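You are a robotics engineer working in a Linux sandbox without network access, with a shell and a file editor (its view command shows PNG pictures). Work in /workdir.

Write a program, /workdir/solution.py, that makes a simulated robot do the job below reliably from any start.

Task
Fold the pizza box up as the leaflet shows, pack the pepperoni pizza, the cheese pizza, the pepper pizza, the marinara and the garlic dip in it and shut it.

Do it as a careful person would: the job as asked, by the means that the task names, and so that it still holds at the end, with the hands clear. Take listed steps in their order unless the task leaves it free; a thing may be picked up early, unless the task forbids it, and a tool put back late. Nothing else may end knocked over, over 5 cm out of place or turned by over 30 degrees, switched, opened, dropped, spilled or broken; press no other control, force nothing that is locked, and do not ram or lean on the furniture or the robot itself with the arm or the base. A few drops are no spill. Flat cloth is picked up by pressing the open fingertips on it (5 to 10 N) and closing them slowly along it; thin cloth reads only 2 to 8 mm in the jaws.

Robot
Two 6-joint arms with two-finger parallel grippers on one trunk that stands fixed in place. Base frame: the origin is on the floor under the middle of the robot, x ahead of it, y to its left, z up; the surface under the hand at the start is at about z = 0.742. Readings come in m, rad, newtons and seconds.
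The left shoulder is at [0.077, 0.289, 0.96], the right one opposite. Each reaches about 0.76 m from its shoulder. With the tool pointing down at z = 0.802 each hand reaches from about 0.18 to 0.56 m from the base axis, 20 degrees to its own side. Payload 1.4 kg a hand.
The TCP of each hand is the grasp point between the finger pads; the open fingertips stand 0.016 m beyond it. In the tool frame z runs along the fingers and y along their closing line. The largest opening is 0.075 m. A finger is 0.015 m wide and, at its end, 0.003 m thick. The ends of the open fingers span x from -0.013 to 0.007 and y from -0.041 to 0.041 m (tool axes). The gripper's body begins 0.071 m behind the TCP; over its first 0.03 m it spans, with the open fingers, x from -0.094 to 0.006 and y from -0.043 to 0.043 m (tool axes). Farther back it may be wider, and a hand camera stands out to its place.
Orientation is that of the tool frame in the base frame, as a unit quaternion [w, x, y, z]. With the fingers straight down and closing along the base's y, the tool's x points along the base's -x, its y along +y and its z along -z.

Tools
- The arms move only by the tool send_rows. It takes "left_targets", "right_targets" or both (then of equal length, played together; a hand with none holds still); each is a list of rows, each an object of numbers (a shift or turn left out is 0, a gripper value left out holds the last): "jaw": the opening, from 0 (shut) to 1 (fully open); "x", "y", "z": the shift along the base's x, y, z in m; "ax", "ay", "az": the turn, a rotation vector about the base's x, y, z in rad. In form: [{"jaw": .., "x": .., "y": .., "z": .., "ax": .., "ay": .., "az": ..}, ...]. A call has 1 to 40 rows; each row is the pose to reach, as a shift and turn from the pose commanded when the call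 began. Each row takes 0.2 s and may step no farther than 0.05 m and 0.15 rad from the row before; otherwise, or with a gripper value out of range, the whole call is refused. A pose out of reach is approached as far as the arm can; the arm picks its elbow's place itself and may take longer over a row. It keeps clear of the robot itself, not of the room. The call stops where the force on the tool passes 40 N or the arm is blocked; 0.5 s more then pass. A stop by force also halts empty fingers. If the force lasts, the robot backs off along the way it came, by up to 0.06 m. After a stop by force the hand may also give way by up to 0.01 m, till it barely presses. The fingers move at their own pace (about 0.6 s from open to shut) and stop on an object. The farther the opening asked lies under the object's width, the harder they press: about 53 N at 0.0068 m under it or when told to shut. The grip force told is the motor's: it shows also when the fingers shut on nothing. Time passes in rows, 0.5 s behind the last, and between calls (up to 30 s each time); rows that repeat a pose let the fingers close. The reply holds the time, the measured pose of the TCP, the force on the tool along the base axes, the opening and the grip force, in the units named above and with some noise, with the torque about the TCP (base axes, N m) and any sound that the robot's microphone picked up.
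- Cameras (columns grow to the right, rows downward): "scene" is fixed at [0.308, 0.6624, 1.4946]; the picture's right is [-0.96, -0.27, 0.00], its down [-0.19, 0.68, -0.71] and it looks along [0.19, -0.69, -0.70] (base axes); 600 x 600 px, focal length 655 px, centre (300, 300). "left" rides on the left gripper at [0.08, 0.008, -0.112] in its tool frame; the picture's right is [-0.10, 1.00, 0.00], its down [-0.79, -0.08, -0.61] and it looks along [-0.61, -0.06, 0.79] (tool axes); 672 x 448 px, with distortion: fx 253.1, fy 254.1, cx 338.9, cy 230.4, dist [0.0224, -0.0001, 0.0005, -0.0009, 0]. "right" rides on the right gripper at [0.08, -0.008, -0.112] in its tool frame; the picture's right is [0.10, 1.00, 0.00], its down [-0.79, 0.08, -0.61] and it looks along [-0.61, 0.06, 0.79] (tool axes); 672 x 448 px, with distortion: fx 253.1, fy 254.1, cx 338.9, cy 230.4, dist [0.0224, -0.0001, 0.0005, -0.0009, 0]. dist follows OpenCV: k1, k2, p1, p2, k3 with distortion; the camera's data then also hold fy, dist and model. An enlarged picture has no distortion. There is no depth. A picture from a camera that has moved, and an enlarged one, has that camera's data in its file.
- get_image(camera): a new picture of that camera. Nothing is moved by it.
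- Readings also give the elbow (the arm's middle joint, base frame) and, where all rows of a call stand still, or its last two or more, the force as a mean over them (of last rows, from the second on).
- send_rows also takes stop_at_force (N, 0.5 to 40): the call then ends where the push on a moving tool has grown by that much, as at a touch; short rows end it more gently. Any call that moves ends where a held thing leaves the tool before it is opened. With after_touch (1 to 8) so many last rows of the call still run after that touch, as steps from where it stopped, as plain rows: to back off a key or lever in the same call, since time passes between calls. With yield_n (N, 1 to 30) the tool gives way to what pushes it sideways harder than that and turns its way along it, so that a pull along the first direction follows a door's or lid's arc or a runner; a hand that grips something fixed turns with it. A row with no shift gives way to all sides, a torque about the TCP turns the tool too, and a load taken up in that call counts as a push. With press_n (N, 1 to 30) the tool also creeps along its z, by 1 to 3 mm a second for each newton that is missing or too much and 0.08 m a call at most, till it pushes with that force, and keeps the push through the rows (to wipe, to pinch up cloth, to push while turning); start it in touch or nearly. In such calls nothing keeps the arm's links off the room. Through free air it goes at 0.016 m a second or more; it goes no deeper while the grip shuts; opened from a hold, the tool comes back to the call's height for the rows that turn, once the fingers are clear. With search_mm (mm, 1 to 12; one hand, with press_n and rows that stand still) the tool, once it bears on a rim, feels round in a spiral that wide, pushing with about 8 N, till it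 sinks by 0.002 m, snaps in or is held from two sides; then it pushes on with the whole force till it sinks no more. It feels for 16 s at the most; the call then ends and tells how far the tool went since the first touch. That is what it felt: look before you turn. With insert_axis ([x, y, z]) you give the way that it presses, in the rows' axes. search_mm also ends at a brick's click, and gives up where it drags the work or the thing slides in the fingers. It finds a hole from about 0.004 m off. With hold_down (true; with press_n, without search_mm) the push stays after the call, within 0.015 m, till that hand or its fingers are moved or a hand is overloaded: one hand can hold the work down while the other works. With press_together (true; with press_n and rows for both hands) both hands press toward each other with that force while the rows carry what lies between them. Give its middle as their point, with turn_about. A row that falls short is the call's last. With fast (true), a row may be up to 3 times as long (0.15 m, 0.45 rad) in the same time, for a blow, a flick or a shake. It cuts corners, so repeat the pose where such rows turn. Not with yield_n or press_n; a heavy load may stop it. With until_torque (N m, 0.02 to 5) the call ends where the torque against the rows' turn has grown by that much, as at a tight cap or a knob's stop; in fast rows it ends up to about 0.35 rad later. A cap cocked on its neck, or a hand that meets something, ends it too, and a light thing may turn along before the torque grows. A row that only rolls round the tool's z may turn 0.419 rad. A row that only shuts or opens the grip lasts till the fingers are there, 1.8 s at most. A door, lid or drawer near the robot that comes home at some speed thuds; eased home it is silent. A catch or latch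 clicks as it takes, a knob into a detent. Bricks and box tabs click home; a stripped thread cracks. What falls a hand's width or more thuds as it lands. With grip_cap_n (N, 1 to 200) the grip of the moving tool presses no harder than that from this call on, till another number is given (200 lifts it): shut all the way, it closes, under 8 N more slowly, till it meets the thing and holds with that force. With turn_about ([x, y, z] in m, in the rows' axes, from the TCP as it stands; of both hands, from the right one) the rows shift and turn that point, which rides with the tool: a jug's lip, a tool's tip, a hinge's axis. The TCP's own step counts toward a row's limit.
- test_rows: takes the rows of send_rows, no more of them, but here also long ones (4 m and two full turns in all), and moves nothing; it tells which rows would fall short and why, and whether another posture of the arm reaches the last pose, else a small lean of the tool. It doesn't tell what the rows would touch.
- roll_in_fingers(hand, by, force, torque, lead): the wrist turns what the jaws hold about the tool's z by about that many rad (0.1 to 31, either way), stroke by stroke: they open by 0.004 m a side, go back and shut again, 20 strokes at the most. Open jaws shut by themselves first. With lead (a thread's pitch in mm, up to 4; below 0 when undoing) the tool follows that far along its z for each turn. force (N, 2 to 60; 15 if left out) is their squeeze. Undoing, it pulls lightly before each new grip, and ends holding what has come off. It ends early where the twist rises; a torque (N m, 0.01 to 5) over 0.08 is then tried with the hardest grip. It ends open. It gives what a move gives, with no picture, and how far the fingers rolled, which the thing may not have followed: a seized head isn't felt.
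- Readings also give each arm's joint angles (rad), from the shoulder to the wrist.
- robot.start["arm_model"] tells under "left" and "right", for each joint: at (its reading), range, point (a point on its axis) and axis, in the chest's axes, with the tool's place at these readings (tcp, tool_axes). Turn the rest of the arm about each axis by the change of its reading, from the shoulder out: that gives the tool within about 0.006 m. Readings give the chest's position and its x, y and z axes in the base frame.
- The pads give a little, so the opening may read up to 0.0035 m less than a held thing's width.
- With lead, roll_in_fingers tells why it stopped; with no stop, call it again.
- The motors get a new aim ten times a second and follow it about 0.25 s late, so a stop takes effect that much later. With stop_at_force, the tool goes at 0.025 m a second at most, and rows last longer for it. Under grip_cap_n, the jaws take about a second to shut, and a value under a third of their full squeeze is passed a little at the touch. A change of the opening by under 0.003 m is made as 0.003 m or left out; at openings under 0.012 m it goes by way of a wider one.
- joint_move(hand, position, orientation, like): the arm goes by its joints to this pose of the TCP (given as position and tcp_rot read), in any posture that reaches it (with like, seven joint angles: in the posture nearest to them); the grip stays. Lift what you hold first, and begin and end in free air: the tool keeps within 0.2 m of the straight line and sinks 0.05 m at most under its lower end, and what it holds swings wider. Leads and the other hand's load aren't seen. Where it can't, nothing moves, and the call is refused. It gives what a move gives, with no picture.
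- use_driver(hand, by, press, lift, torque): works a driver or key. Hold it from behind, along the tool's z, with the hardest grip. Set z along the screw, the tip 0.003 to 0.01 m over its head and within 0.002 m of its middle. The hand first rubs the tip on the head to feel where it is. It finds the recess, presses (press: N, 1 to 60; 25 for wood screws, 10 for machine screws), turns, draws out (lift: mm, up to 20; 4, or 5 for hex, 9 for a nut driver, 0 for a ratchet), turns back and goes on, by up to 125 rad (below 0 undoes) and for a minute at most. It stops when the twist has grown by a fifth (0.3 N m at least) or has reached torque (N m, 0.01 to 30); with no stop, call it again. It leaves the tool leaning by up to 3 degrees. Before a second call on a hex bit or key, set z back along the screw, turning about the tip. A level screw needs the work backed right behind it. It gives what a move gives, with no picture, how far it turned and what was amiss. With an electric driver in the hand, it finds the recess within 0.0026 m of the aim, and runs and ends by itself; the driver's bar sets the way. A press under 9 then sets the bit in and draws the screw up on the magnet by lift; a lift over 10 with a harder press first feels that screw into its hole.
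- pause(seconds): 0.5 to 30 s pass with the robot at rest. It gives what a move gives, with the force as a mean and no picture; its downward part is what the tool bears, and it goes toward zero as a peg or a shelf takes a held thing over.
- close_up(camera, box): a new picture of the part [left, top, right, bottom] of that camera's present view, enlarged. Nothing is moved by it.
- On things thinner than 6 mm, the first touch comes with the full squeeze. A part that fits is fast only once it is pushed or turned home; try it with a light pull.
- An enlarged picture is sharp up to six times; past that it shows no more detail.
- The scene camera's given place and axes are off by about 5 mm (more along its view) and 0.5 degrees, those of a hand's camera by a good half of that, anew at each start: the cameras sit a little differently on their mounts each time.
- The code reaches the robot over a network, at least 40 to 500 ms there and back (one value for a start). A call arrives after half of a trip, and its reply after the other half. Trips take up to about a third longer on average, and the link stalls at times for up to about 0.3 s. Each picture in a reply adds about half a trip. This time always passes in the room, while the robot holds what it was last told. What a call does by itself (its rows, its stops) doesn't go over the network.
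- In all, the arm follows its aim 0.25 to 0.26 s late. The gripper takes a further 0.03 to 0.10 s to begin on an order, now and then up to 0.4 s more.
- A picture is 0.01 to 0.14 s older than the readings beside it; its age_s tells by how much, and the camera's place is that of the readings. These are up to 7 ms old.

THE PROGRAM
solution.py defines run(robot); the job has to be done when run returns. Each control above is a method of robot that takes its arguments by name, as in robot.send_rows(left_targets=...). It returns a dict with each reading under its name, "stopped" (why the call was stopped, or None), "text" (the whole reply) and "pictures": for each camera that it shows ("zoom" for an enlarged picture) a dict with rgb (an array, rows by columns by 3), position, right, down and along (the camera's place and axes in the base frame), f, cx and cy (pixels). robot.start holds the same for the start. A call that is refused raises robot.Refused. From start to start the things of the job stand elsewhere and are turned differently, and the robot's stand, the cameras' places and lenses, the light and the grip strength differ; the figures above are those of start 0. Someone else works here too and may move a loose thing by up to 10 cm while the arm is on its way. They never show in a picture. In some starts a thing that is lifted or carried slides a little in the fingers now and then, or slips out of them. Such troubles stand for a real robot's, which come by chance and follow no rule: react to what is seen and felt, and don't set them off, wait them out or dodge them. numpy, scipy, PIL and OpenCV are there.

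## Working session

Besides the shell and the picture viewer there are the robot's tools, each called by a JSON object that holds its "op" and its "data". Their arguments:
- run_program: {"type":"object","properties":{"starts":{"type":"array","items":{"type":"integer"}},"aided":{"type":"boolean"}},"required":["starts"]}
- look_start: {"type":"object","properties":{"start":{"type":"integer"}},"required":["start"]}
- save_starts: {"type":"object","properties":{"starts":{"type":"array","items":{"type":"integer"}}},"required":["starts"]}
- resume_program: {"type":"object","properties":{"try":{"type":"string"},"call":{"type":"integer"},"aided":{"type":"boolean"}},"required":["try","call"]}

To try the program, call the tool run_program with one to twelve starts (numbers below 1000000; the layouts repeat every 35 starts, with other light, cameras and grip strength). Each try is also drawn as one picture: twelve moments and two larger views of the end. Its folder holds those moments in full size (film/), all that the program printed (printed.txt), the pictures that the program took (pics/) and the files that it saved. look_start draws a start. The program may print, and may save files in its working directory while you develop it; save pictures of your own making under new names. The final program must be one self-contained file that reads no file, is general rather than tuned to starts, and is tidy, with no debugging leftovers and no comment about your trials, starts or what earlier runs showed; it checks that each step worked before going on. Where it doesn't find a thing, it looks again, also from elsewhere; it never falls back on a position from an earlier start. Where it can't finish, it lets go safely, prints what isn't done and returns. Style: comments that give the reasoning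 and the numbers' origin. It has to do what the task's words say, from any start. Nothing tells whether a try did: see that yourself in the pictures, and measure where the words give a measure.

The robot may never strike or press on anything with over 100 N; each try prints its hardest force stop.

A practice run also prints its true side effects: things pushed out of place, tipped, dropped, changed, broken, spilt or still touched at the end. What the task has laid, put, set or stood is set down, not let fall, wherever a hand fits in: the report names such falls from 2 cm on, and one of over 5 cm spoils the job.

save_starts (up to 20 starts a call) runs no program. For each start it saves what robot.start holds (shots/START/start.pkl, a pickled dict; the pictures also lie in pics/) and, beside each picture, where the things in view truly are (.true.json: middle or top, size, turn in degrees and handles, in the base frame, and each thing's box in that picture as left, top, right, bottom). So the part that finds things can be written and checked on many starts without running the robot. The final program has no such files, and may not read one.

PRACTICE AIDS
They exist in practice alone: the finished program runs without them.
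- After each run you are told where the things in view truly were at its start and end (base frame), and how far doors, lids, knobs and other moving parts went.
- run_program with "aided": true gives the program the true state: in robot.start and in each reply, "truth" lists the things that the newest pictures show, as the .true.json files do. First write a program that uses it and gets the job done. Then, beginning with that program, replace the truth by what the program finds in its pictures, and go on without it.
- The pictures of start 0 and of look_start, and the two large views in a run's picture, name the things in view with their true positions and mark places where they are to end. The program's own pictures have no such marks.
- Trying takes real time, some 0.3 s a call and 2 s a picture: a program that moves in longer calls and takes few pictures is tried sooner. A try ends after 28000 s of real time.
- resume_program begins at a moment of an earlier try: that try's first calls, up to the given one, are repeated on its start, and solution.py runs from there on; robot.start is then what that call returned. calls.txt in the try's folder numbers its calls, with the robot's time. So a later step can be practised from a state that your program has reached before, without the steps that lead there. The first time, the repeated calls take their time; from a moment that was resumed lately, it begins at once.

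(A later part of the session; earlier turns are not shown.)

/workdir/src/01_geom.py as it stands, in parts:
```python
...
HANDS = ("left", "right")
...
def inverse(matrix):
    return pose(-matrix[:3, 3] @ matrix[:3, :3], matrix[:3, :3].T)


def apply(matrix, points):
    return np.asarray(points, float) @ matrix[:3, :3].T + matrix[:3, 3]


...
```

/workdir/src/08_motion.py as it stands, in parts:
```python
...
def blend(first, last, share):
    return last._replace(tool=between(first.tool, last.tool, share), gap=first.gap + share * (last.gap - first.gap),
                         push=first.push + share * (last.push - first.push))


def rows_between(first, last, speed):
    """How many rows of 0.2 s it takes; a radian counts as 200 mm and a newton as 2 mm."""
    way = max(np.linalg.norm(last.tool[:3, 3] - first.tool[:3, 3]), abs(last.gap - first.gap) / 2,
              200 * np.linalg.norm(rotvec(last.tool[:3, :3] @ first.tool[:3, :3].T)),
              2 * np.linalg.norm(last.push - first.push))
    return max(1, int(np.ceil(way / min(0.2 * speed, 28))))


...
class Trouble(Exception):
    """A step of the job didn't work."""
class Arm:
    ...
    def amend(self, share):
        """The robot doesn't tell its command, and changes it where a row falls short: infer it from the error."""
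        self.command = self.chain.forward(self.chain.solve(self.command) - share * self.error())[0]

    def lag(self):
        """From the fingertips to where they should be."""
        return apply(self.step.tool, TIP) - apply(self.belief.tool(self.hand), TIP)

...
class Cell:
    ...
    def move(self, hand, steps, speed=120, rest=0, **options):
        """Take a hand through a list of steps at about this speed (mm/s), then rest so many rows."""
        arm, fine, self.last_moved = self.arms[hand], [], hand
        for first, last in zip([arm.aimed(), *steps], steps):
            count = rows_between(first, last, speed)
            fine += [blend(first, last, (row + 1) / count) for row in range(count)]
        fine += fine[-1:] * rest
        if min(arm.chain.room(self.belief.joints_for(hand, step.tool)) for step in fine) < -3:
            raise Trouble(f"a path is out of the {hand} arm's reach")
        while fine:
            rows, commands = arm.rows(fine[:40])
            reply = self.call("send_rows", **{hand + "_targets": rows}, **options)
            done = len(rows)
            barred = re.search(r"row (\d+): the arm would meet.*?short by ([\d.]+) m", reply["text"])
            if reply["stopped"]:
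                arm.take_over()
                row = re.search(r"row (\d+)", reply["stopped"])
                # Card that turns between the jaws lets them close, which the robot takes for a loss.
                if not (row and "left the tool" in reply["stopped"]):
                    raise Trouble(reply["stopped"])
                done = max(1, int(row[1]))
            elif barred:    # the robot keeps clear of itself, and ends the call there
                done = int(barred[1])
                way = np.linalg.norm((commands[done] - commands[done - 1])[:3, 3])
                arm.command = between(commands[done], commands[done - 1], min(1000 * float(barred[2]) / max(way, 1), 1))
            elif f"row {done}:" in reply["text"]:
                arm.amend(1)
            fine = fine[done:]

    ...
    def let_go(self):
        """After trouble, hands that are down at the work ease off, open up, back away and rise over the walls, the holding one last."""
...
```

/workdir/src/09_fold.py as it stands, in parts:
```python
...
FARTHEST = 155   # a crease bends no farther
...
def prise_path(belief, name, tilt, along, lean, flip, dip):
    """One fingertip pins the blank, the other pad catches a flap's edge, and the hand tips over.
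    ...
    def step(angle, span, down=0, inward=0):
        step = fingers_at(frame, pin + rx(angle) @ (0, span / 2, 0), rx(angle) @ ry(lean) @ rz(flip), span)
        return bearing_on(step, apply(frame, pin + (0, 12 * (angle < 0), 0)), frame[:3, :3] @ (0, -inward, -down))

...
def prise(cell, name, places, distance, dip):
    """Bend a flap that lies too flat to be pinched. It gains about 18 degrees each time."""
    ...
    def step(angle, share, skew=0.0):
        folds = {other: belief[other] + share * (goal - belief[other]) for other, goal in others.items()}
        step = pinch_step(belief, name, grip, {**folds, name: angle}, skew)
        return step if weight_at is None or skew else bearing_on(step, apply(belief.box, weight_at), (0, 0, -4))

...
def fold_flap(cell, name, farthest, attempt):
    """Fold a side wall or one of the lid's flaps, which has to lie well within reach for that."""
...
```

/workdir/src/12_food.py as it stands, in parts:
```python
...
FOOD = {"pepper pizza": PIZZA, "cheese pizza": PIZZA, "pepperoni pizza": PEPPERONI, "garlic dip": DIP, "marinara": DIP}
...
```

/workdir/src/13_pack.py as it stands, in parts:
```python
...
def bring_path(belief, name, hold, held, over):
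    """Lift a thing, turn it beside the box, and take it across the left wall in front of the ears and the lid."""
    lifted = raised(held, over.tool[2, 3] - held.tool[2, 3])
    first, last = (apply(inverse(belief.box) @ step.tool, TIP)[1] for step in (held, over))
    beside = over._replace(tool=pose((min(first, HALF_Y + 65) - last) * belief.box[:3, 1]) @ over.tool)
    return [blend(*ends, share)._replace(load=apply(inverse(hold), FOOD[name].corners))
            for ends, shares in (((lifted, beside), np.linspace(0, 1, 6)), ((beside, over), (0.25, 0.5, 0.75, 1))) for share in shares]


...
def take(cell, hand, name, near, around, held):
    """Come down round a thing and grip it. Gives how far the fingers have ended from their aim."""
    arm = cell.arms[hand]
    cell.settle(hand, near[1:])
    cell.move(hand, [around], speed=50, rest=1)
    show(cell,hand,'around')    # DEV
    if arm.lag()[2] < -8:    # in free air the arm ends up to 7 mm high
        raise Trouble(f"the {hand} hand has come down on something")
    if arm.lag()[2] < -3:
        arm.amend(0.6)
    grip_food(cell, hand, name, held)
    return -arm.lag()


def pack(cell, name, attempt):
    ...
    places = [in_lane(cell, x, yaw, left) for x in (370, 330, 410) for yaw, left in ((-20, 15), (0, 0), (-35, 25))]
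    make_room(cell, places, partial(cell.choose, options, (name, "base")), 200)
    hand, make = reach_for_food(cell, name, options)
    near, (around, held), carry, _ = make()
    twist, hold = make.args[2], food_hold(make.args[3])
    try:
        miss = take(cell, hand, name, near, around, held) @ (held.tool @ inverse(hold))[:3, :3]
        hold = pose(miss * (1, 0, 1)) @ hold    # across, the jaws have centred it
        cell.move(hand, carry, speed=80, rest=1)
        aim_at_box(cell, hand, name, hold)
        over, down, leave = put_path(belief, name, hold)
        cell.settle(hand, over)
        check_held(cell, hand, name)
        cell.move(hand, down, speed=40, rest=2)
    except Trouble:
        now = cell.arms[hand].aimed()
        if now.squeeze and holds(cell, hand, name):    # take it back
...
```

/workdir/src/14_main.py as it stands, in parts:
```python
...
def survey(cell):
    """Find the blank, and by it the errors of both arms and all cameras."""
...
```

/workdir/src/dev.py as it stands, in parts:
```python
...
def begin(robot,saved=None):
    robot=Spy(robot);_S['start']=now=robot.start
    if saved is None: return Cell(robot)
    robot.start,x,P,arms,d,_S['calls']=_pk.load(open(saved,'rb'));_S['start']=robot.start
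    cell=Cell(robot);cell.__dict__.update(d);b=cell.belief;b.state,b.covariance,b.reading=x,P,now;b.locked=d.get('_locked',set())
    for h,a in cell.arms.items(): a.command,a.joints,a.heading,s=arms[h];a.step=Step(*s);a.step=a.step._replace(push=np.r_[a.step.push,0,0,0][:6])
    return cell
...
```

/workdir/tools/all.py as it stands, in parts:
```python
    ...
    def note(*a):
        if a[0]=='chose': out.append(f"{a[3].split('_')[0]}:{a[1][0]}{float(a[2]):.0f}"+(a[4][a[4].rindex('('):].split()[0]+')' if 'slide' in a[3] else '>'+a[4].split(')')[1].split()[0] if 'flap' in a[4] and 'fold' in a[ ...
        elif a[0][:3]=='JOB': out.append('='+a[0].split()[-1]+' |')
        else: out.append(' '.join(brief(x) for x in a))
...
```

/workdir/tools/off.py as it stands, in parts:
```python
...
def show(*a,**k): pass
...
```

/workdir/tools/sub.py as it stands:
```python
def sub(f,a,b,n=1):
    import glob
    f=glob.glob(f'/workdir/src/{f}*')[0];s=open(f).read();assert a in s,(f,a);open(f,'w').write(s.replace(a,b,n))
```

View /tmp/m.jpg

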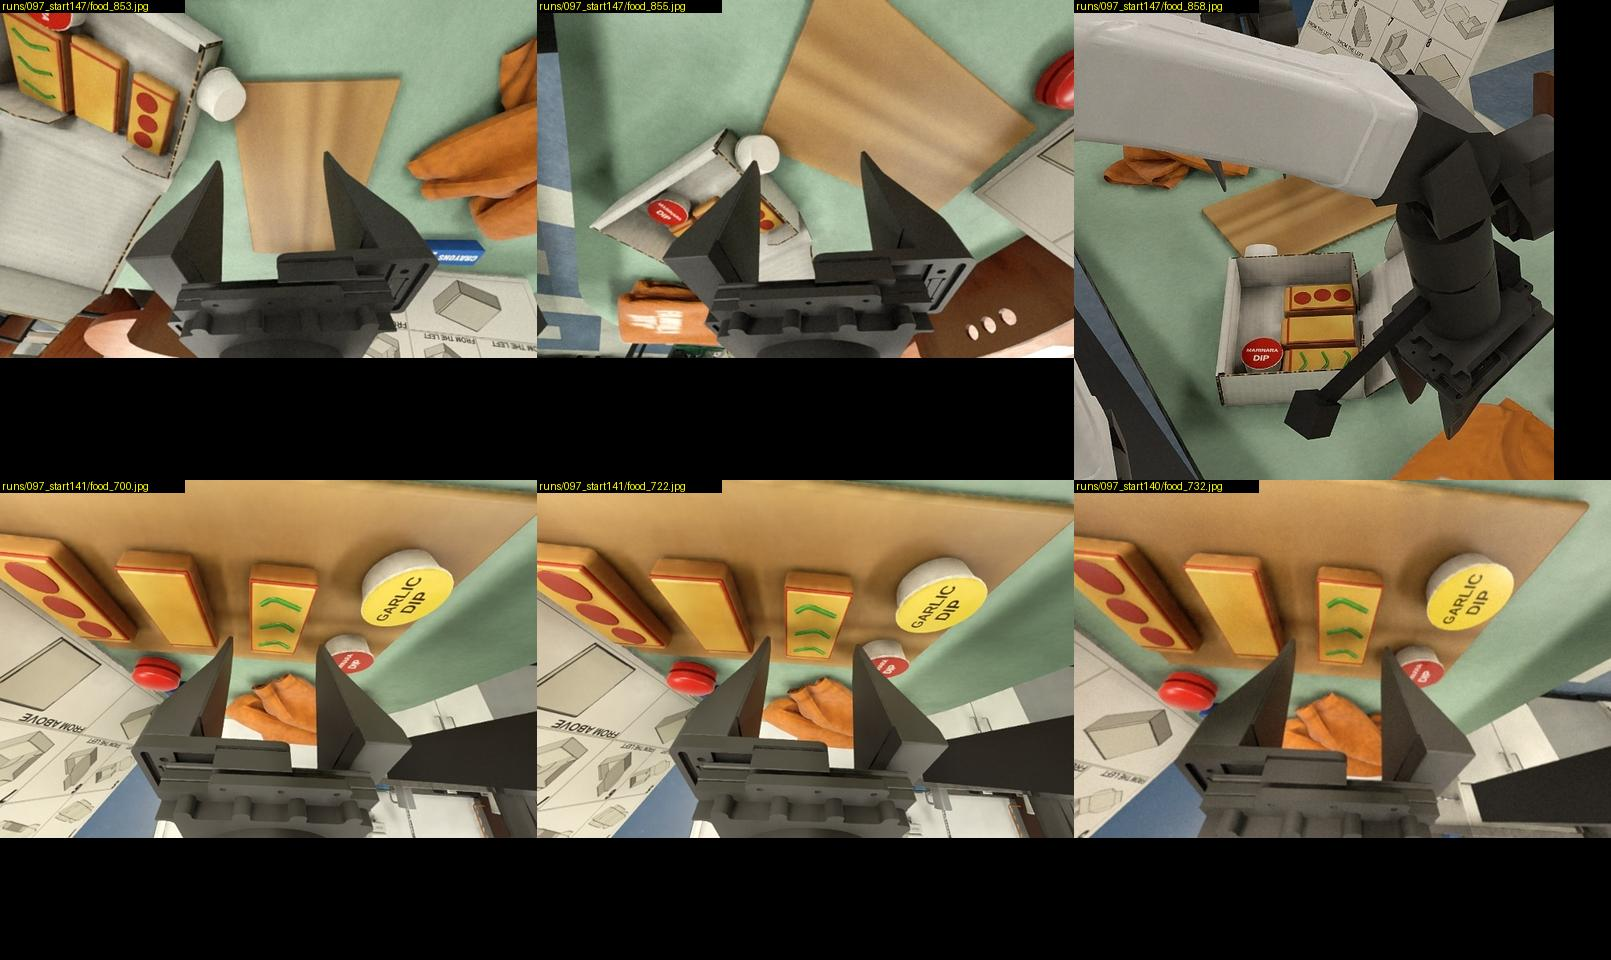

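```bash
cd /workdir && grep -n "rows_between" src/*.py tools/*.py | cut -c1-120; python3 - <<'E'
exec(open('tools/sub.py').read())
sub('08','''    """How many rows of 0.2 s it takes; a radian counts as 200 mm and a newton as 2 mm."""''','''    """A step for each row of 0.2 s; a radian counts as 200 mm and a newton as 2 mm."""''')
sub('08','''    return max(1, int(np.ceil(way / min(0.2 * speed, 28))))
''','''    count = max(1, int(np.ceil(way / min(0.2 * speed, 28) - 1e-6)))
    return [blend(first, last, (row + 1) / count) for row in range(count)]
''')
sub('08','''            count = rows_between(first, last, speed)
            fine += [blend(first, last, (row + 1) / count) for row in range(count)]
''','''            fine += rows_between(first, last, speed)
''')
sub('13','''    return [blend(*ends, share)._replace(load=apply(inverse(hold), FOOD[name].corners))
            for ends, shares in (((lifted, beside), np.linspace(0, 1, 6)), ((beside, over), (0.25, 0.5, 0.75, 1))) for share in shares]
''','''    steps = [lifted, *rows_between(lifted, beside, 140), *rows_between(beside, over, 140)]
    return [step._replace(load=apply(inverse(hold), FOOD[name].corners)) for step in steps]
''')
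sub('13','''    if arm.lag()[2] < -8:    # in free air the arm ends up to 7 mm high
        raise Trouble(f"the {hand} hand has come down on something")
    if arm.lag()[2] < -3:
        arm.amend(0.6)
''','''    # Friction can hold a stretched arm over a centimetre high, so it is led on for as long as it follows.
    high = np.inf
    while 3 < -arm.lag()[2] < high - 1.5:
        high = -arm.lag()[2]
        arm.amend(0.6)
        cell.move(hand, [around], rest=1)
        show(cell,hand,'lower')    # DEV
    if -arm.lag()[2] > 8:
        raise Trouble(f"the {hand} hand has come down on something")
''')
sub('13','cell.move(hand, carry, speed=80, rest=1)','cell.move(hand, carry, speed=140, rest=2)')
E
cp runs/097_start141/mark_11.pkl m.pkl; ./mk; grep "MARK 11" runs/097_start141/log.txt; for s in 144 140; do sed -n '/MARK 0 /,/MARK 2 /p' runs/097_start$s/log.txt | grep -v "^  look" | cut -c1-200 | grep -B7 -A1 TROUBLE; done; sed -n 1,140p src/09_fold.py
```

```text
src/08_motion.py:51:def rows_between(first, last, speed):
src/08_motion.py:264:            count = rows_between(first, last, speed)
MARK 11 call 681 t 2526.50
chose right 1.1 fold_path (left (0 50 0 0 20 55) 155 {lbe:-22 lfe:-22} None 0) None
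#56 over r tip [ 3.4 65.  21.2] err [3.4 0.4 8.6] rot [-0.   0.2  0.2] F [-2.2  1.   4.3] gap 5.5/32.1 T L=144 lbe=-13 lfe=-13 box=(406 -192 750 y2 t0)
#57 set r tip [ 4.4 63.1 18.5] err [ 4.4 -1.5  6. ] rot [-0.   0.1 -0. ] F [-0.9  0.7  2.6] gap 2.6/29.6 T L=152 lbe=-45 lfe=-45 box=(407 -191 752 y2 t1)
JOB fold the left side up #0 -> 90
MARK 1 call 63 t 241.70
chose right 19.7 prise_path (right 27 0 0 180 4) None
  TEXT stopped in row 7 (right hand): the force on the tool passed its limit at 44 N (the readings are from after the stop); the commanded pose is now the measured one
TROUBLE fold the right side up stopped in row 7 (right hand): the force on the tool passed its limit at 44 N (the readings are from after the stop); the commanded pose is now the measured one
JOB fold the right side up #0 -> 1
chose right 16.6 prise_path (right 27 0 0 180 3) None
  TEXT stopped in row 4 (right hand): the force on the tool passed its limit at 40 N (the readings are from after the stop); the commanded pose is now the measured one
TROUBLE fold the right side up stopped in row 4 (right hand): the force on the tool passed its limit at 40 N (the readings are from after the stop); the commanded pose is now the measured one
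JOB fold the right side up #1 -> 1
  TEXT right hand out of reach, approached as far as the arm can: row 12 (row 12: joint 4 at its end (1 is at the shoulder); short by 0.009 m and 0.087 rad)
chose right 0.9 prise_path (left 27 0 0 0 3) None
  TEXT stopped (right hand): the force on the tool passed its limit at 40 N (the readings are from after the stop); the commanded pose is now the measured one
#61 lifted r tip [  0.9 108.9  17.2] err [0.9 7.2 0.6] rot [ 2.4 -0.2  0.1] F [ 0.  -0.2 -0.4] gap 50.9/0.1 T box=(321 -192 734 y-7 t0)
  TEXT right hand out of reach, approached as far as the arm can: row 12 (row 12: joint 4 at its end (1 is at the shoulder); short by 0.011 m and 0.105 rad)
chose right 1.7 prise_path (left 27 0 0 0 5) None
  TEXT stopped in row 8 (right hand): the force on the tool passed its limit at 40 N (the readings are from after the stop); the commanded pose is now the measured one
TROUBLE fold the left side up stopped in row 8 (right hand): the force on the tool passed its limit at 40 N (the readings are from after the stop); the commanded pose is now the measured one
JOB fold the left side up #0 -> 1
# ---------------------------------------------------------------------------------------------
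# Moving the box about by a side wall. The wrists bend little, so each part of the job needs the
# box at its own distance.
# ---------------------------------------------------------------------------------------------

Grip = namedtuple("Grip", "along radius slant flip depth skew")


def pinch_step(belief, name, grip, folds, skew=0.0, spare=0.0):
    """The hand on a panel, with the creases at these angles.

    The fingers cross the panel's edge at (along, radius) of its crease's frame and reach that
    depth over it, slanted in its plane from square to the crease. With a skew the panel stands
    across the jaws: its edge on the outer pad, and the inner fingertip on its face.
    """
    frame = (belief.panel(name, folds) @ crease_frame(name, grip.along)
             @ pose((0, grip.radius, -CARD / 2), rx(skew - 90) @ ry(grip.slant)))
    gap = grip.depth * cos(grip.slant) * np.tan(np.radians(skew)) + CARD / cos(skew)
    return fingers_at(frame, (0, -gap / 2, -grip.depth), rz(grip.flip), min(gap + spare, OPEN),
                      squeeze=not spare, folds=folds)


def spaced(first, last, spacing=15):
    return np.linspace(first, last, 2 + int(abs(last - first) / spacing))


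def carry_path(belief, wall, grip, stages):
    """Hold the box by a wall and take it through these poses and crease angles."""
    around = pinch_step(belief, wall, grip, {}, spare=20)
    held = [pinch_step(belief, wall, grip, stage) for stage in [{}, *stages]]
    free = pinch_step(belief, wall, grip, stages[-1], spare=20)
    return [drawn_back(around, grip.depth + 20), around], held, [free, drawn_back(free, grip.depth + 20)]


def take_wall(cell, options):
    """Pinch a side wall. Gives the hand and the rest of the best of these carrying paths."""
    hand, make = cell.reach_for(options, touching=HANDS)
    near, held, leave = make()
    cell.move(hand, near, speed=60)
    cell.move(hand, held[:1], rest=4, grip_cap_n=50)
    cell.check_pinch(hand)
    return hand, held[1:], leave


def slide_path(belief, wall, grip, goal):
    return carry_path(belief, wall, grip, [{"box": between(belief.box, goal, share)} for share in (0.5, 1)])


def slide_options(belief, goal):
    """The hand grips toward the back, where the middle of the box's weight lies."""
    return [(abs(along - 40) / 30 + abs(slant) / 15, partial(slide_path, belief, wall, Grip(s * along, WALL, slant, flip, 23, 0), goal))
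            for (wall, s), along, slant, flip in itertools.product(zip(HANDS, (1, -1)), (0, -35, 35), (0, -15, 15, -30, 30), (0, 180))
            if belief[wall] > 60]


def slide_box(cell, goal):
    hand, held, leave = take_wall(cell, slide_options(cell.belief, goal))
    cell.move(hand, held, speed=25 if cell.packed else 80)    # jerks shift the food
    cell.work(hand, held[-1:], most=4)
    cell.move(hand, leave, speed=80)
    cell.belief.put_box(goal)
    cell.belief.box_may_slide(6)
    cell.inspect(hand)


def in_lane(cell, x, yaw=None, left=0):
    """A pose of the box on its first line or to the left of it, with its middle this far ahead of the robot."""
    place = cell.lane @ pose(((x - cell.lane[0, 3]) / cell.lane[0, 0], left, 0))
    return pose((*place[:2, 3], cell.belief["box"][2]), place[:3, :3] if yaw is None else rz(yaw))


def make_room(cell, places, rate, leeway=40):
    """Slide the box to the place that a task rates best. The first is preferred, and so is staying within its leeway."""
    belief, here = cell.belief, cell.belief.box
    least, best = np.inf, here
    for place in [here, *places]:
        cost = 10 * np.linalg.norm(place[:2, 3] - places[0][:2, 3]) / leeway + 10 * (place is not here)
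        if cost < least:
            belief.put_box(place)
            cost += rate(limit=min(least - cost, cell.TOO_TIGHT))[0]
            belief.put_box(here)
        if cost < least and place is not here:
            cost += cell.choose(slide_options(belief, place), HANDS)[0]
        if cost < least:
            least, best = cost, place
    if best is not here:
        slide_box(cell, best)


def approach(cell, distance, leeway, *task, **more):
    """Bring the box to about this distance, or to wherever a task has room, and reach for it."""
    places = [in_lane(cell, distance + share * leeway) for share in (0, -0.5, 0.5, -1, 1, 1.5)]
    make_room(cell, places, partial(cell.choose, *task, **more), leeway)
    return cell.reach_for(*task, **more)


# ---------------------------------------------------------------------------------------------
# Folding. A crease takes about 0.15 N m. Pushed with a fingertip, that bends the soft arm by
# centimetres; turned in a pinch, by a degree. So flaps are pinched wherever the wrist allows.
# ---------------------------------------------------------------------------------------------

KEPT = 0.6       # the share of a bend that a crease keeps ...
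SETTING = 30     # ... when it has been held for so many seconds
FARTHEST = 155   # a crease bends no farther
ENOUGH_TO_PINCH = 25    # a flatter flap gives the jaws too little lever to stand it up


def prise_path(belief, name, tilt, along, lean, flip, dip):
    """One fingertip pins the blank, the other pad catches a flap's edge, and the hand tips over.

    The outer tip first dips to the table, which is a card's thickness or 2.3 degrees lower. Card slips at
    0.4 of its load, so the arm pushes inward to share the squeeze between the pinning tip and the table.
    """
    frame, width = belief.box @ crease_frame(name, along), width_of(name)
    gap, spare, force = OPEN - 1, 5, 28
    pin = np.array([0, spare + width - gap, CARD / 2 + 5.5 * sin(abs(lean))])

    def step(angle, span, down=0, inward=0):
        step = fingers_at(frame, pin + rx(angle) @ (0, span / 2, 0), rx(angle) @ ry(lean) @ rz(flip), span)
        return bearing_on(step, apply(frame, pin + (0, 12 * (angle < 0), 0)), frame[:3, :3] @ (0, -inward, -down))

    def gripping(angle, inward):
        span = -pin[1] * cos(angle) + np.sqrt(width ** 2 - (pin[1] * sin(angle)) ** 2)
        return step(angle, span, force, inward)._replace(gap=span - 18)

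    over, free = step(-dip, gap), step(tilt, gap)
    lift = [gripping(share * tilt, 6.5 - 2 * share) for share in (0, 0.5, 1)]
    return ([raised(over, 25), raised(over, 8)], [over, step(-dip, gap, force)], [gripping(-dip, 8.5)], lift,
            [step(tilt, gap, force), free, raised(free, 25)])


def prise(cell, name, places, distance, dip):
    """Bend a flap that lies too flat to be pinched. It gains about 18 degrees each time."""
    belief = cell.belief
    options = [(abs(along) / 30 + abs(lean), partial(prise_path, belief, name, 27, along, lean, flip, dip))
               for along, lean, flip in itertools.product(places, (0, -12, 12), (0, 180))]
    hand, make = approach(cell, *distance, options, touching=(name, PANELS[name][0]))
    near, down, catch, lift, leave = make()
    cell.settle(hand, near[1:])
    cell.move(hand, down, speed=50)
```

```bash
cd /workdir && sed -n 140,273p src/09_fold.py; sed -n '/MARK 1 /,/MARK 2 /p' runs/097_start144/log.txt | cut -c1-170 | grep -v TROUBLE | head -24; sed -n '63,90p' runs/097_start144/calls.txt | tr '\n' ';'
```

```text
    cell.move(hand, down, speed=50)
    cell.move(hand, catch, rest=2, grip_cap_n=19)
    cell.move(hand, lift, speed=70)
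    cell.wait(SETTING)
    show(cell,hand,'lifted')    # DEV
    cell.move(hand, leave[:1], speed=20, rest=2)
    cell.move(hand, leave[1:], speed=80, rest=1)
    belief.box_may_slide(5)
    belief.assume(name, belief[name] + 18, 10)
    # This view is along the crease. From over the box's middle, two angles can look alike.
    belief.see_box(cell.picture(hand))
    belief.box_may_slide(3)
    cell.inspect(hand)


def fold_path(belief, name, grip, farthest, others, weight_at=None, pressed=0):
    """Turn a panel in a pinch while other creases go to their angles, and keep a point of the box pressed down.

    Where the hand can't lie flat enough, the jaws ease and the upper fingertip presses the panel down for the last degrees.
    """
    first, final = belief[name], KEPT * farthest

    def step(angle, share, skew=0.0):
        folds = {other: belief[other] + share * (goal - belief[other]) for other, goal in others.items()}
        step = pinch_step(belief, name, grip, {**folds, name: angle}, skew)
        return step if weight_at is None or skew else bearing_on(step, apply(belief.box, weight_at), (0, 0, -4))

    around = pinch_step(belief, name, grip, {}, grip.skew, 18 + 10 * sin(grip.slant) ** 2)
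    shut = pinch_step(belief, name, grip, {}, grip.skew)
    upright = [step(first + grip.skew - skew, 0, skew) for skew in spaced(grip.skew, 0)[1:]]
    angles = spaced(first + grip.skew, farthest - pressed)[1:]
    over = [step(angle, number / len(angles)) for number, angle in enumerate(angles, 1)]
    last = max(final, first + grip.skew)
    back = [step(angle, 1) for angle in spaced(farthest - pressed, last)[1:]]
    if pressed:    # half way between straight down and square to the panel, neither the fingertip nor the box slides
        force = 15 * unit(belief.panel(name, {name: farthest})[:3, 2] - (0, 0, 1))
        loaded = bearing_on(over[-1], apply(over[-1].tool, TIP), force)
        eased = raised(loaded, -7)._replace(gap=CARD + 3 + grip.depth * sin(pressed), push=loaded.push, squeeze=False)
        over, back = over + [loaded, eased], [loaded, over[-1]] + back
    free = pinch_step(belief, name, grip, {**others, name: final}, last - final, 30)
    return ([drawn_back(around, grip.depth + 20), around], [shut] + upright, over,
            back + [raised(back[-1], 0), free, drawn_back(free, grip.depth + 20)])


def fold(cell, name, hand, make, grip_force):
    """Pinch a flap, bend it beyond its place and hold it while the crease sets."""
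    belief = cell.belief
    near, upright, over, leave = make()
    cell.settle(hand, near)
    cell.move(hand, upright[:1], rest=2, grip_cap_n=25)
    cell.move(hand, upright[1:], speed=50, rest=2)
    belief.loosen(name, 15)    # it is sought anew if the pinch has missed
    cell.check_pinch(hand)
    cell.move(hand, over, speed=90, grip_cap_n=grip_force)
    show(cell,hand,'over')    # DEV
    cell.wait(SETTING)
    show(cell,hand,'set')    # DEV
    cell.move(hand, leave, speed=90)
    belief.box_may_slide(6)
    for crease, angle in leave[-1].folds.items():
        belief.assume(crease, angle, 10 if carries(name, crease) or crease in belief.row_of(name) else 3)
    cell.inspect(hand)


def fold_flap(cell, name, farthest, attempt):
    """Fold a side wall or one of the lid's flaps, which has to lie well within reach for that."""
    belief, width = cell.belief, width_of(name)
    ends = far_edge(name)[:, 0]
    places = np.unique(np.clip((0, -25, 25, -50, 50), ends.min() + 6, ends.max() - 6))
    distance = (400, 80) if name in HANDS else (252, 20)
    for error in np.roll((0, -0.9, 0.9), -attempt):    # the wrist's true tilt is uncertain by a degree
        if belief[name] < ENOUGH_TO_PINCH:
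            prise(cell, name, places, distance, (3.3 if name == "lip" else 4.1) + error)
    if belief[name] < ENOUGH_TO_PINCH:
        return
    ears = {ear: -22 for ear in CREASES if PANELS[ear][0] == name}    # they meet the blank and bend back
    options = []
    # The side flaps have half a millimetre to spare inside the walls, so they need all the bend there is.
    endings = [(0, 10), (0, 14)] if "flap" in name else [(0, 0), (3, 0), (6, 0)]
    for along, slant, flip, lean, less, (short, pressed) in itertools.product(
            places, (0, -12, 12, -20, 20, -28, 28), (0, 180), (0, 8, -8, 16), (0, 3, 6), endings):
        depth = max(min(width * sin(belief[name]) - 2, 20) - less, 10)
        grip = Grip(along, width, slant, flip, depth, max(0, 90 - lean - belief[name]))
        if grip.skew <= 90 - ENOUGH_TO_PINCH:
            options.append((abs(along) / 30 + abs(slant) / 8 + abs(lean) / 8 + less + 2 * short + pressed / 2,
                            partial(fold_path, belief, name, grip, farthest - short, ears, None, pressed)))
    fold(cell, name, *approach(cell, *distance, options, [name]), 40)


def fold_ear(cell, name, farthest, attempt):
    """Turn an ear in by its upper edge; where the wrist can't turn that far, a part of the way."""
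    belief, wall = cell.belief, PANELS[name][0]
    up = np.sign(crease_frame(name)[1, 0] * crease_frame(name)[1, 3])    # the way along the crease to the top edge
    options = [(abs(slant) / 8 + less / 3 + (radius - 40) / 4 + skew / 3,
                partial(fold_path, belief, name, Grip(up * 22, radius, up * 90 + slant, flip, depth, skew),
                        min(farthest + 3 * attempt, FARTHEST + 3) - less, {wall: 88}, crease_frame(wall)[:3, 3]))
               for (radius, depth), slant, flip, skew, less
               in itertools.product(((40, 23), (49, 21)), (0, -15, 15), (0, 180), (0, 12, 22), (0, 8, 25, 45, 60, 75, 88))
               if KEPT * (farthest - less) > belief[name] + 12 or less == 0]
    fold(cell, name, *approach(cell, 400, 60, options, [name], held=ANYWHERE), 45)


def tipped(box, crease, angle):
    """The box's pose when it is tipped over one of the base's creases."""
    frame = crease_frame(crease)
    return box @ about(frame[:3, 3], -np.radians(angle) * frame[:3, 0])


def tip_path(belief, wall, grip, crease, farthest):
    first, final = belief[crease], 0.5 * farthest
    stages = [{"box": tipped(belief.box, crease, angle), crease: max(angle, first)} for angle in spaced(0, farthest)[1:]]
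    stages += [{"box": tipped(belief.box, crease, angle), crease: max(angle, final)} for angle in spaced(farthest, 0)[1:]]
    return carry_path(belief, wall, grip, stages)


def tip_box(cell, crease, farthest, distance, hold):
    """Tip the box by a side wall, so that the table bends the panels beyond a crease."""
    belief = cell.belief
    options = [(abs(along) / 30 + abs(slant) / 15 + less,
                partial(tip_path, belief, wall, Grip(along, WALL, slant, flip, 28, 0), crease, farthest - less))
               for wall, along, slant, flip, less in itertools.product(HANDS, (0, -35, 35), (0, -15, 15, -30, 30, -48, 48), (0, 180), (0, 10, 20))]
    make_room(cell, [in_lane(cell, distance + more) for more in (0, -30, 30)], partial(cell.choose, options, HANDS))
    hand, held, leave = take_wall(cell, options)
    cell.move(hand, held[:len(held) // 2], speed=80)
    show(cell,hand,'tipped');snap(cell,r=250)    # DEV
    cell.wait(hold)
    cell.move(hand, held[len(held) // 2:] + leave, speed=80)
    belief.box_may_slide(8)
    for name in belief.row_of(crease):
        belief.loosen(name, 3)
    belief.assume(crease, leave[-1].folds[crease], 10)
    cell.inspect(hand, 2)


MARK 1 call 63 t 241.70
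chose right 19.7 prise_path (right 27 0 0 180 4) None
  TEXT stopped in row 7 (right hand): the force on the tool passed its limit at 44 N (the readings are from after the stop); the commanded pose is now the measured one
  look 075_right q=0.97  T box=(400 -190 750 y2 t0)
JOB fold the right side up #0 -> 1
chose right 16.6 prise_path (right 27 0 0 180 3) None
  TEXT stopped in row 4 (right hand): the force on the tool passed its limit at 40 N (the readings are from after the stop); the commanded pose is now the measured one
JOB fold the right side up #1 -> 1
chose right 21.5 prise_path (right 27 0 0 180 5) None
#95 lifted r tip [   1.6 -107.6   13.7] err [ 1.6 -5.9 -2.8] rot [-2.1 -0.2  0. ] F [-0.9 -4.7 27.1] gap 49.9/7.1 T R=36 box=(400 -192 750 y3 t0)
  look 098_right q=0.97  T R=17 box=(400 -190 750 y2 t0)
chose right 19.0 prise_path (right 27 0 0 180 4) None
#107 lifted r tip [   2.1 -101.9   12.9] err [ 2.1 -0.3 -3.7] rot [-0.8 -0.6 -0.4] F [-0.9 -4.3 27.1] gap 48.9/5.3 T R=54 box=(400 -189 750 y3 t0)
  look 110_right q=0.97  T R=27 box=(399 -188 750 y3 t0)
chose right 19.4 fold_path (right (-25 50 28 180 14 63) 155 {rbe:-22 rfe:-22} None 0) None
#119 over r tip [ 36.8 -57.3  26.7] err [ 5.2  0.4 10.9] rot [-0.8 -1.2  0.2] F [ 0.2 -1.   2.6] gap 4.7/34.6 T L=90 R=142 rbe=-11 rfe=-11 box=(401 -183 750 y2 t0)
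#120 set r tip [ 37.3 -54.4  25.1] err [5.7 3.3 9.3] rot [-0.3 -1.4  0.4] F [-1.3 -1.1  2.6] gap 3.1/29.9 T R=148 rbe=-28 rfe=-28 box=(402 -183 751 y2 t1)
  look 123_right q=0.97  T R=89 rbe=-14 rfe=-13 box=(400 -188 750 y2 t0)
JOB fold the right side up #2 -> 88
MARK 2 call 124 t 461.20
63 241.7 s pause;64 245.3 s send_rows;65 245.4 s get_image;66 247.0 s send_rows;67 248.1 s send_rows;68 249.1 s send_rows;69 250.2 s send_rows;70 251.3 s send_rows;71 253.4 s send_rows;72 255.7 s send_rows;73 256.7 s send_rows;74 260.8 s send_rows;75 261.0 s get_image;76 265.8 s send_rows;77 265.9 s get_image;78 269.2 s send_rows;79 269.4 s get_image;80 270.9 s send_rows;81 272.4 s send_rows;82 274.4 s send_rows;83 275.5 s send_rows;84 279.6 s send_rows;85 279.7 s get_image;86 284.5 s send_rows;87 284.7 s get_image;88 288.1 s send_rows;89 288.3 s get_image;90 289.8 s send_rows;
```

```bash
cd /workdir && grep -n "prise" src/1*.py | cut -c1-160; python3 - <<'E'
exec(open('tools/sub.py').read())
sub('09','def prise_path(belief, name, tilt, along, lean, flip, dip):','def prise_path(belief, name, tilt, along, lean, flip, dip, effort):')
sub('09','frame[:3, :3] @ (0, -inward, -down))','effort * frame[:3, :3] @ (0, -inward, -down))')
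sub('09','''def prise(cell, name, places, distance, dip):
    """Bend a flap that lies too flat to be pinched. It gains about 18 degrees each time."""
    belief = cell.belief
''','''def prise(cell, name, places, distance, dip, attempt):
    """Bend a flap that lies too flat to be pinched. It gains about 18 degrees each time."""
    # The joints' friction shows in the force and can take it over the robot's limit, so every other attempt is gentler.
    belief, effort = cell.belief, 0.86 if attempt % 2 else 1
''')
sub('09','along, lean, flip, dip))','along, lean, flip, dip, effort))')
sub('09','grip_cap_n=19)','grip_cap_n=19 * effort)')
sub('09','else 4.1) + error)','else 4.1) + error, attempt)')
E
cat src/10_front.py | sed -n 115,169p
```

```text
    # Squeezing brings the tabs over their slots but also jams them, so the jaws are set to just
    # over three cards' thickness. Should the tabs miss, the jaws work them to and fro.
    for gap, press in ((9.5, firm), (9.5, hard), (4, hard), (10, hard), (4, hard), (16, hard)):
        if cell.clicks < clicks + 2:
            cell.move(holder, [loose._replace(gap=gap)], rest=3)
            cell.move(hand, [press], speed=40, rest=12)
            show(cell,hand,f'press {gap}')    # DEV
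    # The tabs hold by friction alone and click before they are quite home.
    cell.move(holder, [loose._replace(gap=12)], rest=3)
    cell.move(hand, [hard], speed=40)
    cell.wait(SETTING)
    show(cell,hand,'home')    # DEV
    cell.move(hand, near[::-1], speed=60)
    return cell.clicks > clicks


def roll_front(cell):
    belief = cell.belief
    options = [(abs(y) / 15 + abs(slant - 38) / 4 + (lean + 24) / 4, partial(roll_path, belief, Poise(y, lean, slant, flip)))
               for y, lean, slant, flip in itertools.product((0, -8, 8), (-24, -16, -8), (30, 38, 45), (0, 180))]
    hand, make = approach(cell, 420, 30, options, ("inner", "top", "front"), ["left"], held=ON_BASE)
    near, roll, [shut] = make()
    cell.move(hand, near, speed=60)
    cell.work(hand, roll, stride=10, most=18, grip_cap_n=45)
    cell.move(hand, [shut], speed=40, rest=10)
    show(cell,hand,'shut')    # DEV
    if not 5 < belief.gap(hand) < 16:
        raise Trouble("the front wall hasn't rolled over")
    for name, angle in {**shut.folds, "left front ear": 90, "right front ear": 90, "left": 89, "right": 89}.items():
        belief.assume(name, angle, 1)
    locked = lock_front(cell, hand, shut)
    free = raised(shut, 0)._replace(gap=25 if locked else OPEN - 1, squeeze=False)
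    cell.move(hand, [free, drawn_back(free, 65)], speed=60)
    for name, angle in zip(("front", "top", "inner"), (89.5, 82, 97) if locked else (52, 31, 89)):
        belief.assume(name, angle, 0.5 if locked else 5)
    if locked:
        belief.locked = {"front", "top", "inner", "left", "right", "left front ear", "right front ear"}
    cell.inspect(hand)


def fold_front(cell, attempt):
    """Take the front wall on from whatever state it is in."""
    belief = cell.belief

    def bend():
        return belief["top"] + belief["inner"]

    if belief["front"] + bend() < ENOUGH_TO_PINCH:
        tip_box(cell, "front", 70, 400, 0)
    if bend() < 45 or bend() < 82 and belief["front"] > 22:
        hook_inner_wall(cell)
    if 45 <= bend() < 82:
        double_inner_wall(cell)
    if bend() >= 82:
        roll_front(cell)
```

```bash
cd /workdir && cat > exp_gentle.py <<'E'
@guarded
def run(robot):
    cell=begin(robot);survey(cell)
    for s in HANDS:
        try: fold_flap(cell,s,FARTHEST,1)
        except Trouble as t: note('TROUBLE',t);cell.let_go()
        note('JOB',s,cell.belief[s])
E
./mk exp_gentle.py
```

```text
(no output)
```

{"op": "run_program", "data": {"starts": [144,140], "aided": true}}

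```text
start 144: the program ran to its end; ended at 426 s after 115 calls; force stops 0; side effects: none; picture: runs/098_start144/film.png
truly, at the start (base frame, m): pizza box middle [0.402, -0.183, 0.75], turned -87.0 degrees; pepperoni pizza middle [0.569, 0.097, 0.766], turned -85.0 degrees; pizza box inside top [0.404, -0.183, 0.752], turned -87.0 degrees; cheese pizza middle [0.495, 0.091, 0.766], turned -83.0 degrees; pepper pizza middle [0.421, 0.085, 0.766], turned -86.0 degrees; marinara middle [0.346, 0.12, 0.767], turned -86.0 degrees; garlic dip middle [0.353, 0.04, 0.767], turned -86.0 degrees; orange t-shirt middle [0.35, 0.327, 0.775], its own corners (two of the hem, then the upper outer ends) [[0.378, 0.275, 0.754], [0.329, 0.296, 0.75], [0.382, 0.34, 0.75], [0.205, 0.311, 0.756]], the middle of its top edge [0.307, 0.363, 0.75], 20% lying open; pizza box left front ear middle [0.294, -0.072, 0.75], turned to -0.0 degrees (shut 90.0, open 0.0); pizza box inner wall middle [0.246, -0.191, 0.75], turned to 0.0 degrees (shut 90.0, open 0.0); pizza box wall top middle [0.273, -0.19, 0.75], turned to -0.0 degrees (shut 90.0, open 0.0); pizza box front wall middle [0.301, -0.188, 0.75], turned to -0.0 degrees (shut 90.0, open 0.0); pizza box left side middle [0.396, -0.067, 0.75], turned to 0.0 degrees (shut 90.0, open 0.0); pizza box right front ear middle [0.305, -0.304, 0.75], turned to -0.0 degrees (shut 90.0, open 0.0); pizza box left back ear middle [0.497, -0.063, 0.75], turned to 0.0 degrees (shut 90.0, open 0.0); crayons middle [0.547, 0.339, 0.759], turned -78.0 degrees
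truly, at the end (base frame, m): pizza box middle [0.399, -0.187, 0.75], turned -89.0 degrees; pepperoni pizza middle [0.569, 0.097, 0.766], turned -85.0 degrees; pizza box inside top [0.401, -0.187, 0.752], turned -89.0 degrees; cheese pizza middle [0.495, 0.091, 0.766], turned -83.0 degrees; pepper pizza middle [0.421, 0.085, 0.766], turned -86.0 degrees; marinara middle [0.346, 0.12, 0.767], turned -86.0 degrees; garlic dip middle [0.353, 0.04, 0.767], turned -86.0 degrees; orange t-shirt middle [0.35, 0.327, 0.775], its own corners (two of the hem, then the upper outer ends) [[0.378, 0.275, 0.754], [0.329, 0.296, 0.75], [0.382, 0.34, 0.75], [0.205, 0.311, 0.756]], the middle of its top edge [0.307, 0.363, 0.75], 20% lying open; pizza box left side middle [0.397, -0.097, 0.775], turned to 91.8 degrees (shut 90.0, open 0.0); pizza box right side middle [0.402, -0.278, 0.775], turned to 91.3 degrees (shut 90.0, open 0.0); pizza box back wall middle [0.501, -0.185, 0.75], turned to -0.0 degrees (shut 90.0, open 0.0); pizza box left back ear middle [0.494, -0.081, 0.775], turned to -28.9 degrees (shut 90.0, open 0.0); pizza box right back ear middle [0.5, -0.287, 0.775], turned to -24.9 degrees (shut 90.0, open 0.0); pizza box front wall middle [0.298, -0.19, 0.75], turned to 0.0 degrees (shut 90.0, open 0.0); pizza box left front ear middle [0.298, -0.085, 0.775], turned to -28.5 degrees (shut 90.0, open 0.0); pizza box right front ear middle [0.302, -0.293, 0.775], turned to -24.6 degrees (shut 90.0, open 0.0)
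truly, parts that move: pizza box left front ear turns from 90 (shut) to 0 (open) degrees: -0 at the start, -52.3 to -0 on the way, -28.5 at the end; pizza box inner wall turns from 90 (shut) to 0 (open) degrees: 0 at the start, 0 to 0 on the way, -0 at the end; pizza box wall top turns from 90 (shut) to 0 (open) degrees: -0 at the start, -0 to -0 on the way, 0 at the end; pizza box front wall turns from 90 (shut) to 0 (open) degrees: -0 at the start, -0 to 0.4 on the way, 0 at the end; pizza box left side turns from 90 (shut) to 0 (open) degrees: 0 at the start, 0 to 154.3 on the way, 91.8 at the end; pizza box right front ear turns from 90 (shut) to 0 (open) degrees: -0 at the start, -46.7 to 0.4 on the way, -24.6 at the end; pizza box left back ear turns from 90 (shut) to 0 (open) degrees: 0 at the start, -52.8 to 0 on the way, -28.9 at the end; pizza box right side turns from 90 (shut) to 0 (open) degrees: 0 at the start, 0 to 152.8 on the way, 91.3 at the end

start 140: the program ran to its end; ended at 498 s after 131 calls; force stops 0; side effects: none; picture: runs/098_start140/film.png
truly, at the start (base frame, m): pizza box middle [0.313, -0.191, 0.734], turned -96.0 degrees; pepperoni pizza middle [0.594, 0.025, 0.75], turned -93.0 degrees; pizza box inside top [0.315, -0.191, 0.735], turned -96.0 degrees; cheese pizza middle [0.521, 0.03, 0.75], turned -91.0 degrees; pepper pizza middle [0.447, 0.034, 0.75], turned -94.0 degrees; marinara middle [0.377, 0.079, 0.751], turned -94.0 degrees; garlic dip middle [0.372, -0.001, 0.751], turned -94.0 degrees; pizza box back wall middle [0.414, -0.201, 0.734], turned to -0.0 degrees (shut 90.0, open 0.0); pizza box right side middle [0.302, -0.306, 0.734], turned to 0.0 degrees (shut 90.0, open 0.0);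 pizza box front wall middle [0.213, -0.18, 0.734], turned to -0.0 degrees (shut 90.0, open 0.0); pizza box left side middle [0.325, -0.075, 0.734], turned to 0.0 degrees (shut 90.0, open 0.0); pizza box right back ear middle [0.402, -0.316, 0.734], turned to 0.0 degrees (shut 90.0, open 0.0); pizza box left back ear middle [0.425, -0.085, 0.734], turned to 0.0 degrees (shut 90.0, open 0.0); pizza box wall top middle [0.185, -0.177, 0.734], turned to -0.0 degrees (shut 90.0, open 0.0); wooden serving board middle [0.48, 0.032, 0.736], turned -94.0 degrees; pizza box right front ear middle [0.2, -0.296, 0.734], turned to -0.0 degrees (shut 90.0, open 0.0)
truly, at the end (base frame, m): pizza box middle [0.398, -0.193, 0.734], turned -96.0 degrees; pepperoni pizza middle [0.594, 0.025, 0.75], turned -92.0 degrees; pizza box inside top [0.4, -0.193, 0.736], turned -96.0 degrees; cheese pizza middle [0.52, 0.029, 0.75], turned -91.0 degrees; pepper pizza middle [0.447, 0.033, 0.75], turned -94.0 degrees; marinara middle [0.377, 0.078, 0.751], turned -93.0 degrees; garlic dip middle [0.372, -0.002, 0.751], turned -93.0 degrees; pizza box right side middle [0.389, -0.284, 0.759], turned to 88.8 degrees (shut 90.0, open 0.0); pizza box left side middle [0.407, -0.102, 0.759], turned to 90.6 degrees (shut 90.0, open 0.0); pizza box right back ear middle [0.487, -0.302, 0.758], turned to -14.8 degrees (shut 90.0, open 0.0); pizza box back wall middle [0.499, -0.203, 0.734], turned to -0.0 degrees (shut 90.0, open 0.0); pizza box left back ear middle [0.506, -0.1, 0.759], turned to -27.3 degrees (shut 90.0, open 0.0); pizza box right front ear middle [0.287, -0.281, 0.758], turned to -14.4 degrees (shut 90.0, open 0.0); orange t-shirt middle [0.44, 0.286, 0.759], its own corners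 (two of the hem, then the upper outer ends) [[0.457, 0.229, 0.738], [0.414, 0.259, 0.734], [0.474, 0.292, 0.734], [0.295, 0.299, 0.74]], the middle of its top edge [0.406, 0.329, 0.734], 20% lying open; pizza box front wall middle [0.297, -0.183, 0.734], turned to 0.1 degrees (shut 90.0, open 0.0); pizza box left front ear middle [0.31, -0.079, 0.759], turned to -26.8 degrees (shut 90.0, open 0.0)
truly, parts that move: pizza box back wall turns from 90 (shut) to 0 (open) degrees: -0 at the start, -0.1 to 0.7 on the way, -0 at the end; pizza box right side turns from 90 (shut) to 0 (open) degrees: 0 at the start, 0 to 148.5 on the way, 88.8 at the end; pizza box front wall turns from 90 (shut) to 0 (open) degrees: -0 at the start, -0 to 0.6 on the way, 0.1 at the end; pizza box left side turns from 90 (shut) to 0 (open) degrees: 0 at the start, 0 to 153.6 on the way, 90.6 at the end; pizza box right back ear turns from 90 (shut) to 0 (open) degrees: 0 at the start, -29.9 to 0.4 on the way, -14.8 at the end; pizza box left back ear turns from 90 (shut) to 0 (open) degrees: 0 at the start, -50.2 to 0 on the way, -27.3 at the end; pizza box wall top turns from 90 (shut) to 0 (open) degrees: -0 at the start, -0 to 0.2 on the way, 0.2 at the end; pizza box right front ear turns from 90 (shut) to 0 (open) degrees: -0 at the start, -29.3 to 0.5 on the way, -14.4 at the end
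```

```bash
cd /workdir && grep -hE "lifted|JOB|TROUBLE|TEXT stop|Error" runs/098*/log.txt | cut -c1-190; ./mk
```

```text
#45 lifted r tip [ -1.  103.4  11.9] err [-1.   1.7 -4.6] rot [ 0.3 -0.5 -0. ] F [-0.5  5.8 20.2] gap 49.2/0.1 T box=(313 -192 734 y-6 t0)
#57 lifted r tip [ -0.  100.8  11.9] err [-0.  -0.8 -4.7] rot [-0.2 -0.9 -0. ] F [ 0.3  4.2 19.8] gap 46.1/0.0 T L=13 box=(312 -198 734 y-7 t0)
#69 lifted r tip [ 0.2 99.6 12.3] err [ 0.2 -2.  -4.2] rot [-0.5 -0.6  0.2] F [ 0.6  3.9 19.6] gap 50.4/7.3 T L=48 box=(312 -201 734 y-7 t0)
JOB left 90.88
#103 lifted r tip [  -0.1 -106.5   13.3] err [-0.1 -4.9 -3.2] rot [-1.6 -0.2 -0. ] F [ 0.5 -5.4 20.1] gap 49.4/7.4 T R=35 box=(399 -198 734 y-6 t0)
#115 lifted r tip [   1.1 -102.    12.7] err [ 1.1 -0.3 -3.8] rot [-0.5 -0.4 -0.4] F [-1.3 -3.5 21. ] gap 49.6/7.5 T R=54 box=(399 -195 734 y-6 t0)
JOB right 87.76
#31 lifted r tip [  0.9 102.5  13.8] err [ 0.9  0.9 -2.7] rot [ 0.5 -0.6  0. ] F [-1.3  4.4 20.9] gap 49.7/0.1 T L=15 box=(403 -185 750 y2 t0)
#43 lifted r tip [  1.  103.   13.7] err [ 1.   1.3 -2.8] rot [ 0.5 -0.5  0.2] F [-1.3  3.9 19.9] gap 49.1/6.4 T L=51 box=(404 -187 750 y2 t0)
JOB left 91.82
#76 lifted r tip [ -23.  -106.9   14.3] err [ 2.  -5.2 -2.2] rot [-2.2  0.1  0.3] F [ 0.3 -1.5 30.3] gap 49.9/7.9 T R=36 box=(404 -186 750 y2 t0)
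#92 lifted r tip [   2.6 -103.8   13.6] err [ 2.6 -2.2 -2.9] rot [-1.3 -0.3 -0.1] F [ 0.1 -1.  28.1] gap 49.9/6.3 T R=56 box=(404 -188 750 y2 t0)
JOB right 90.12
```

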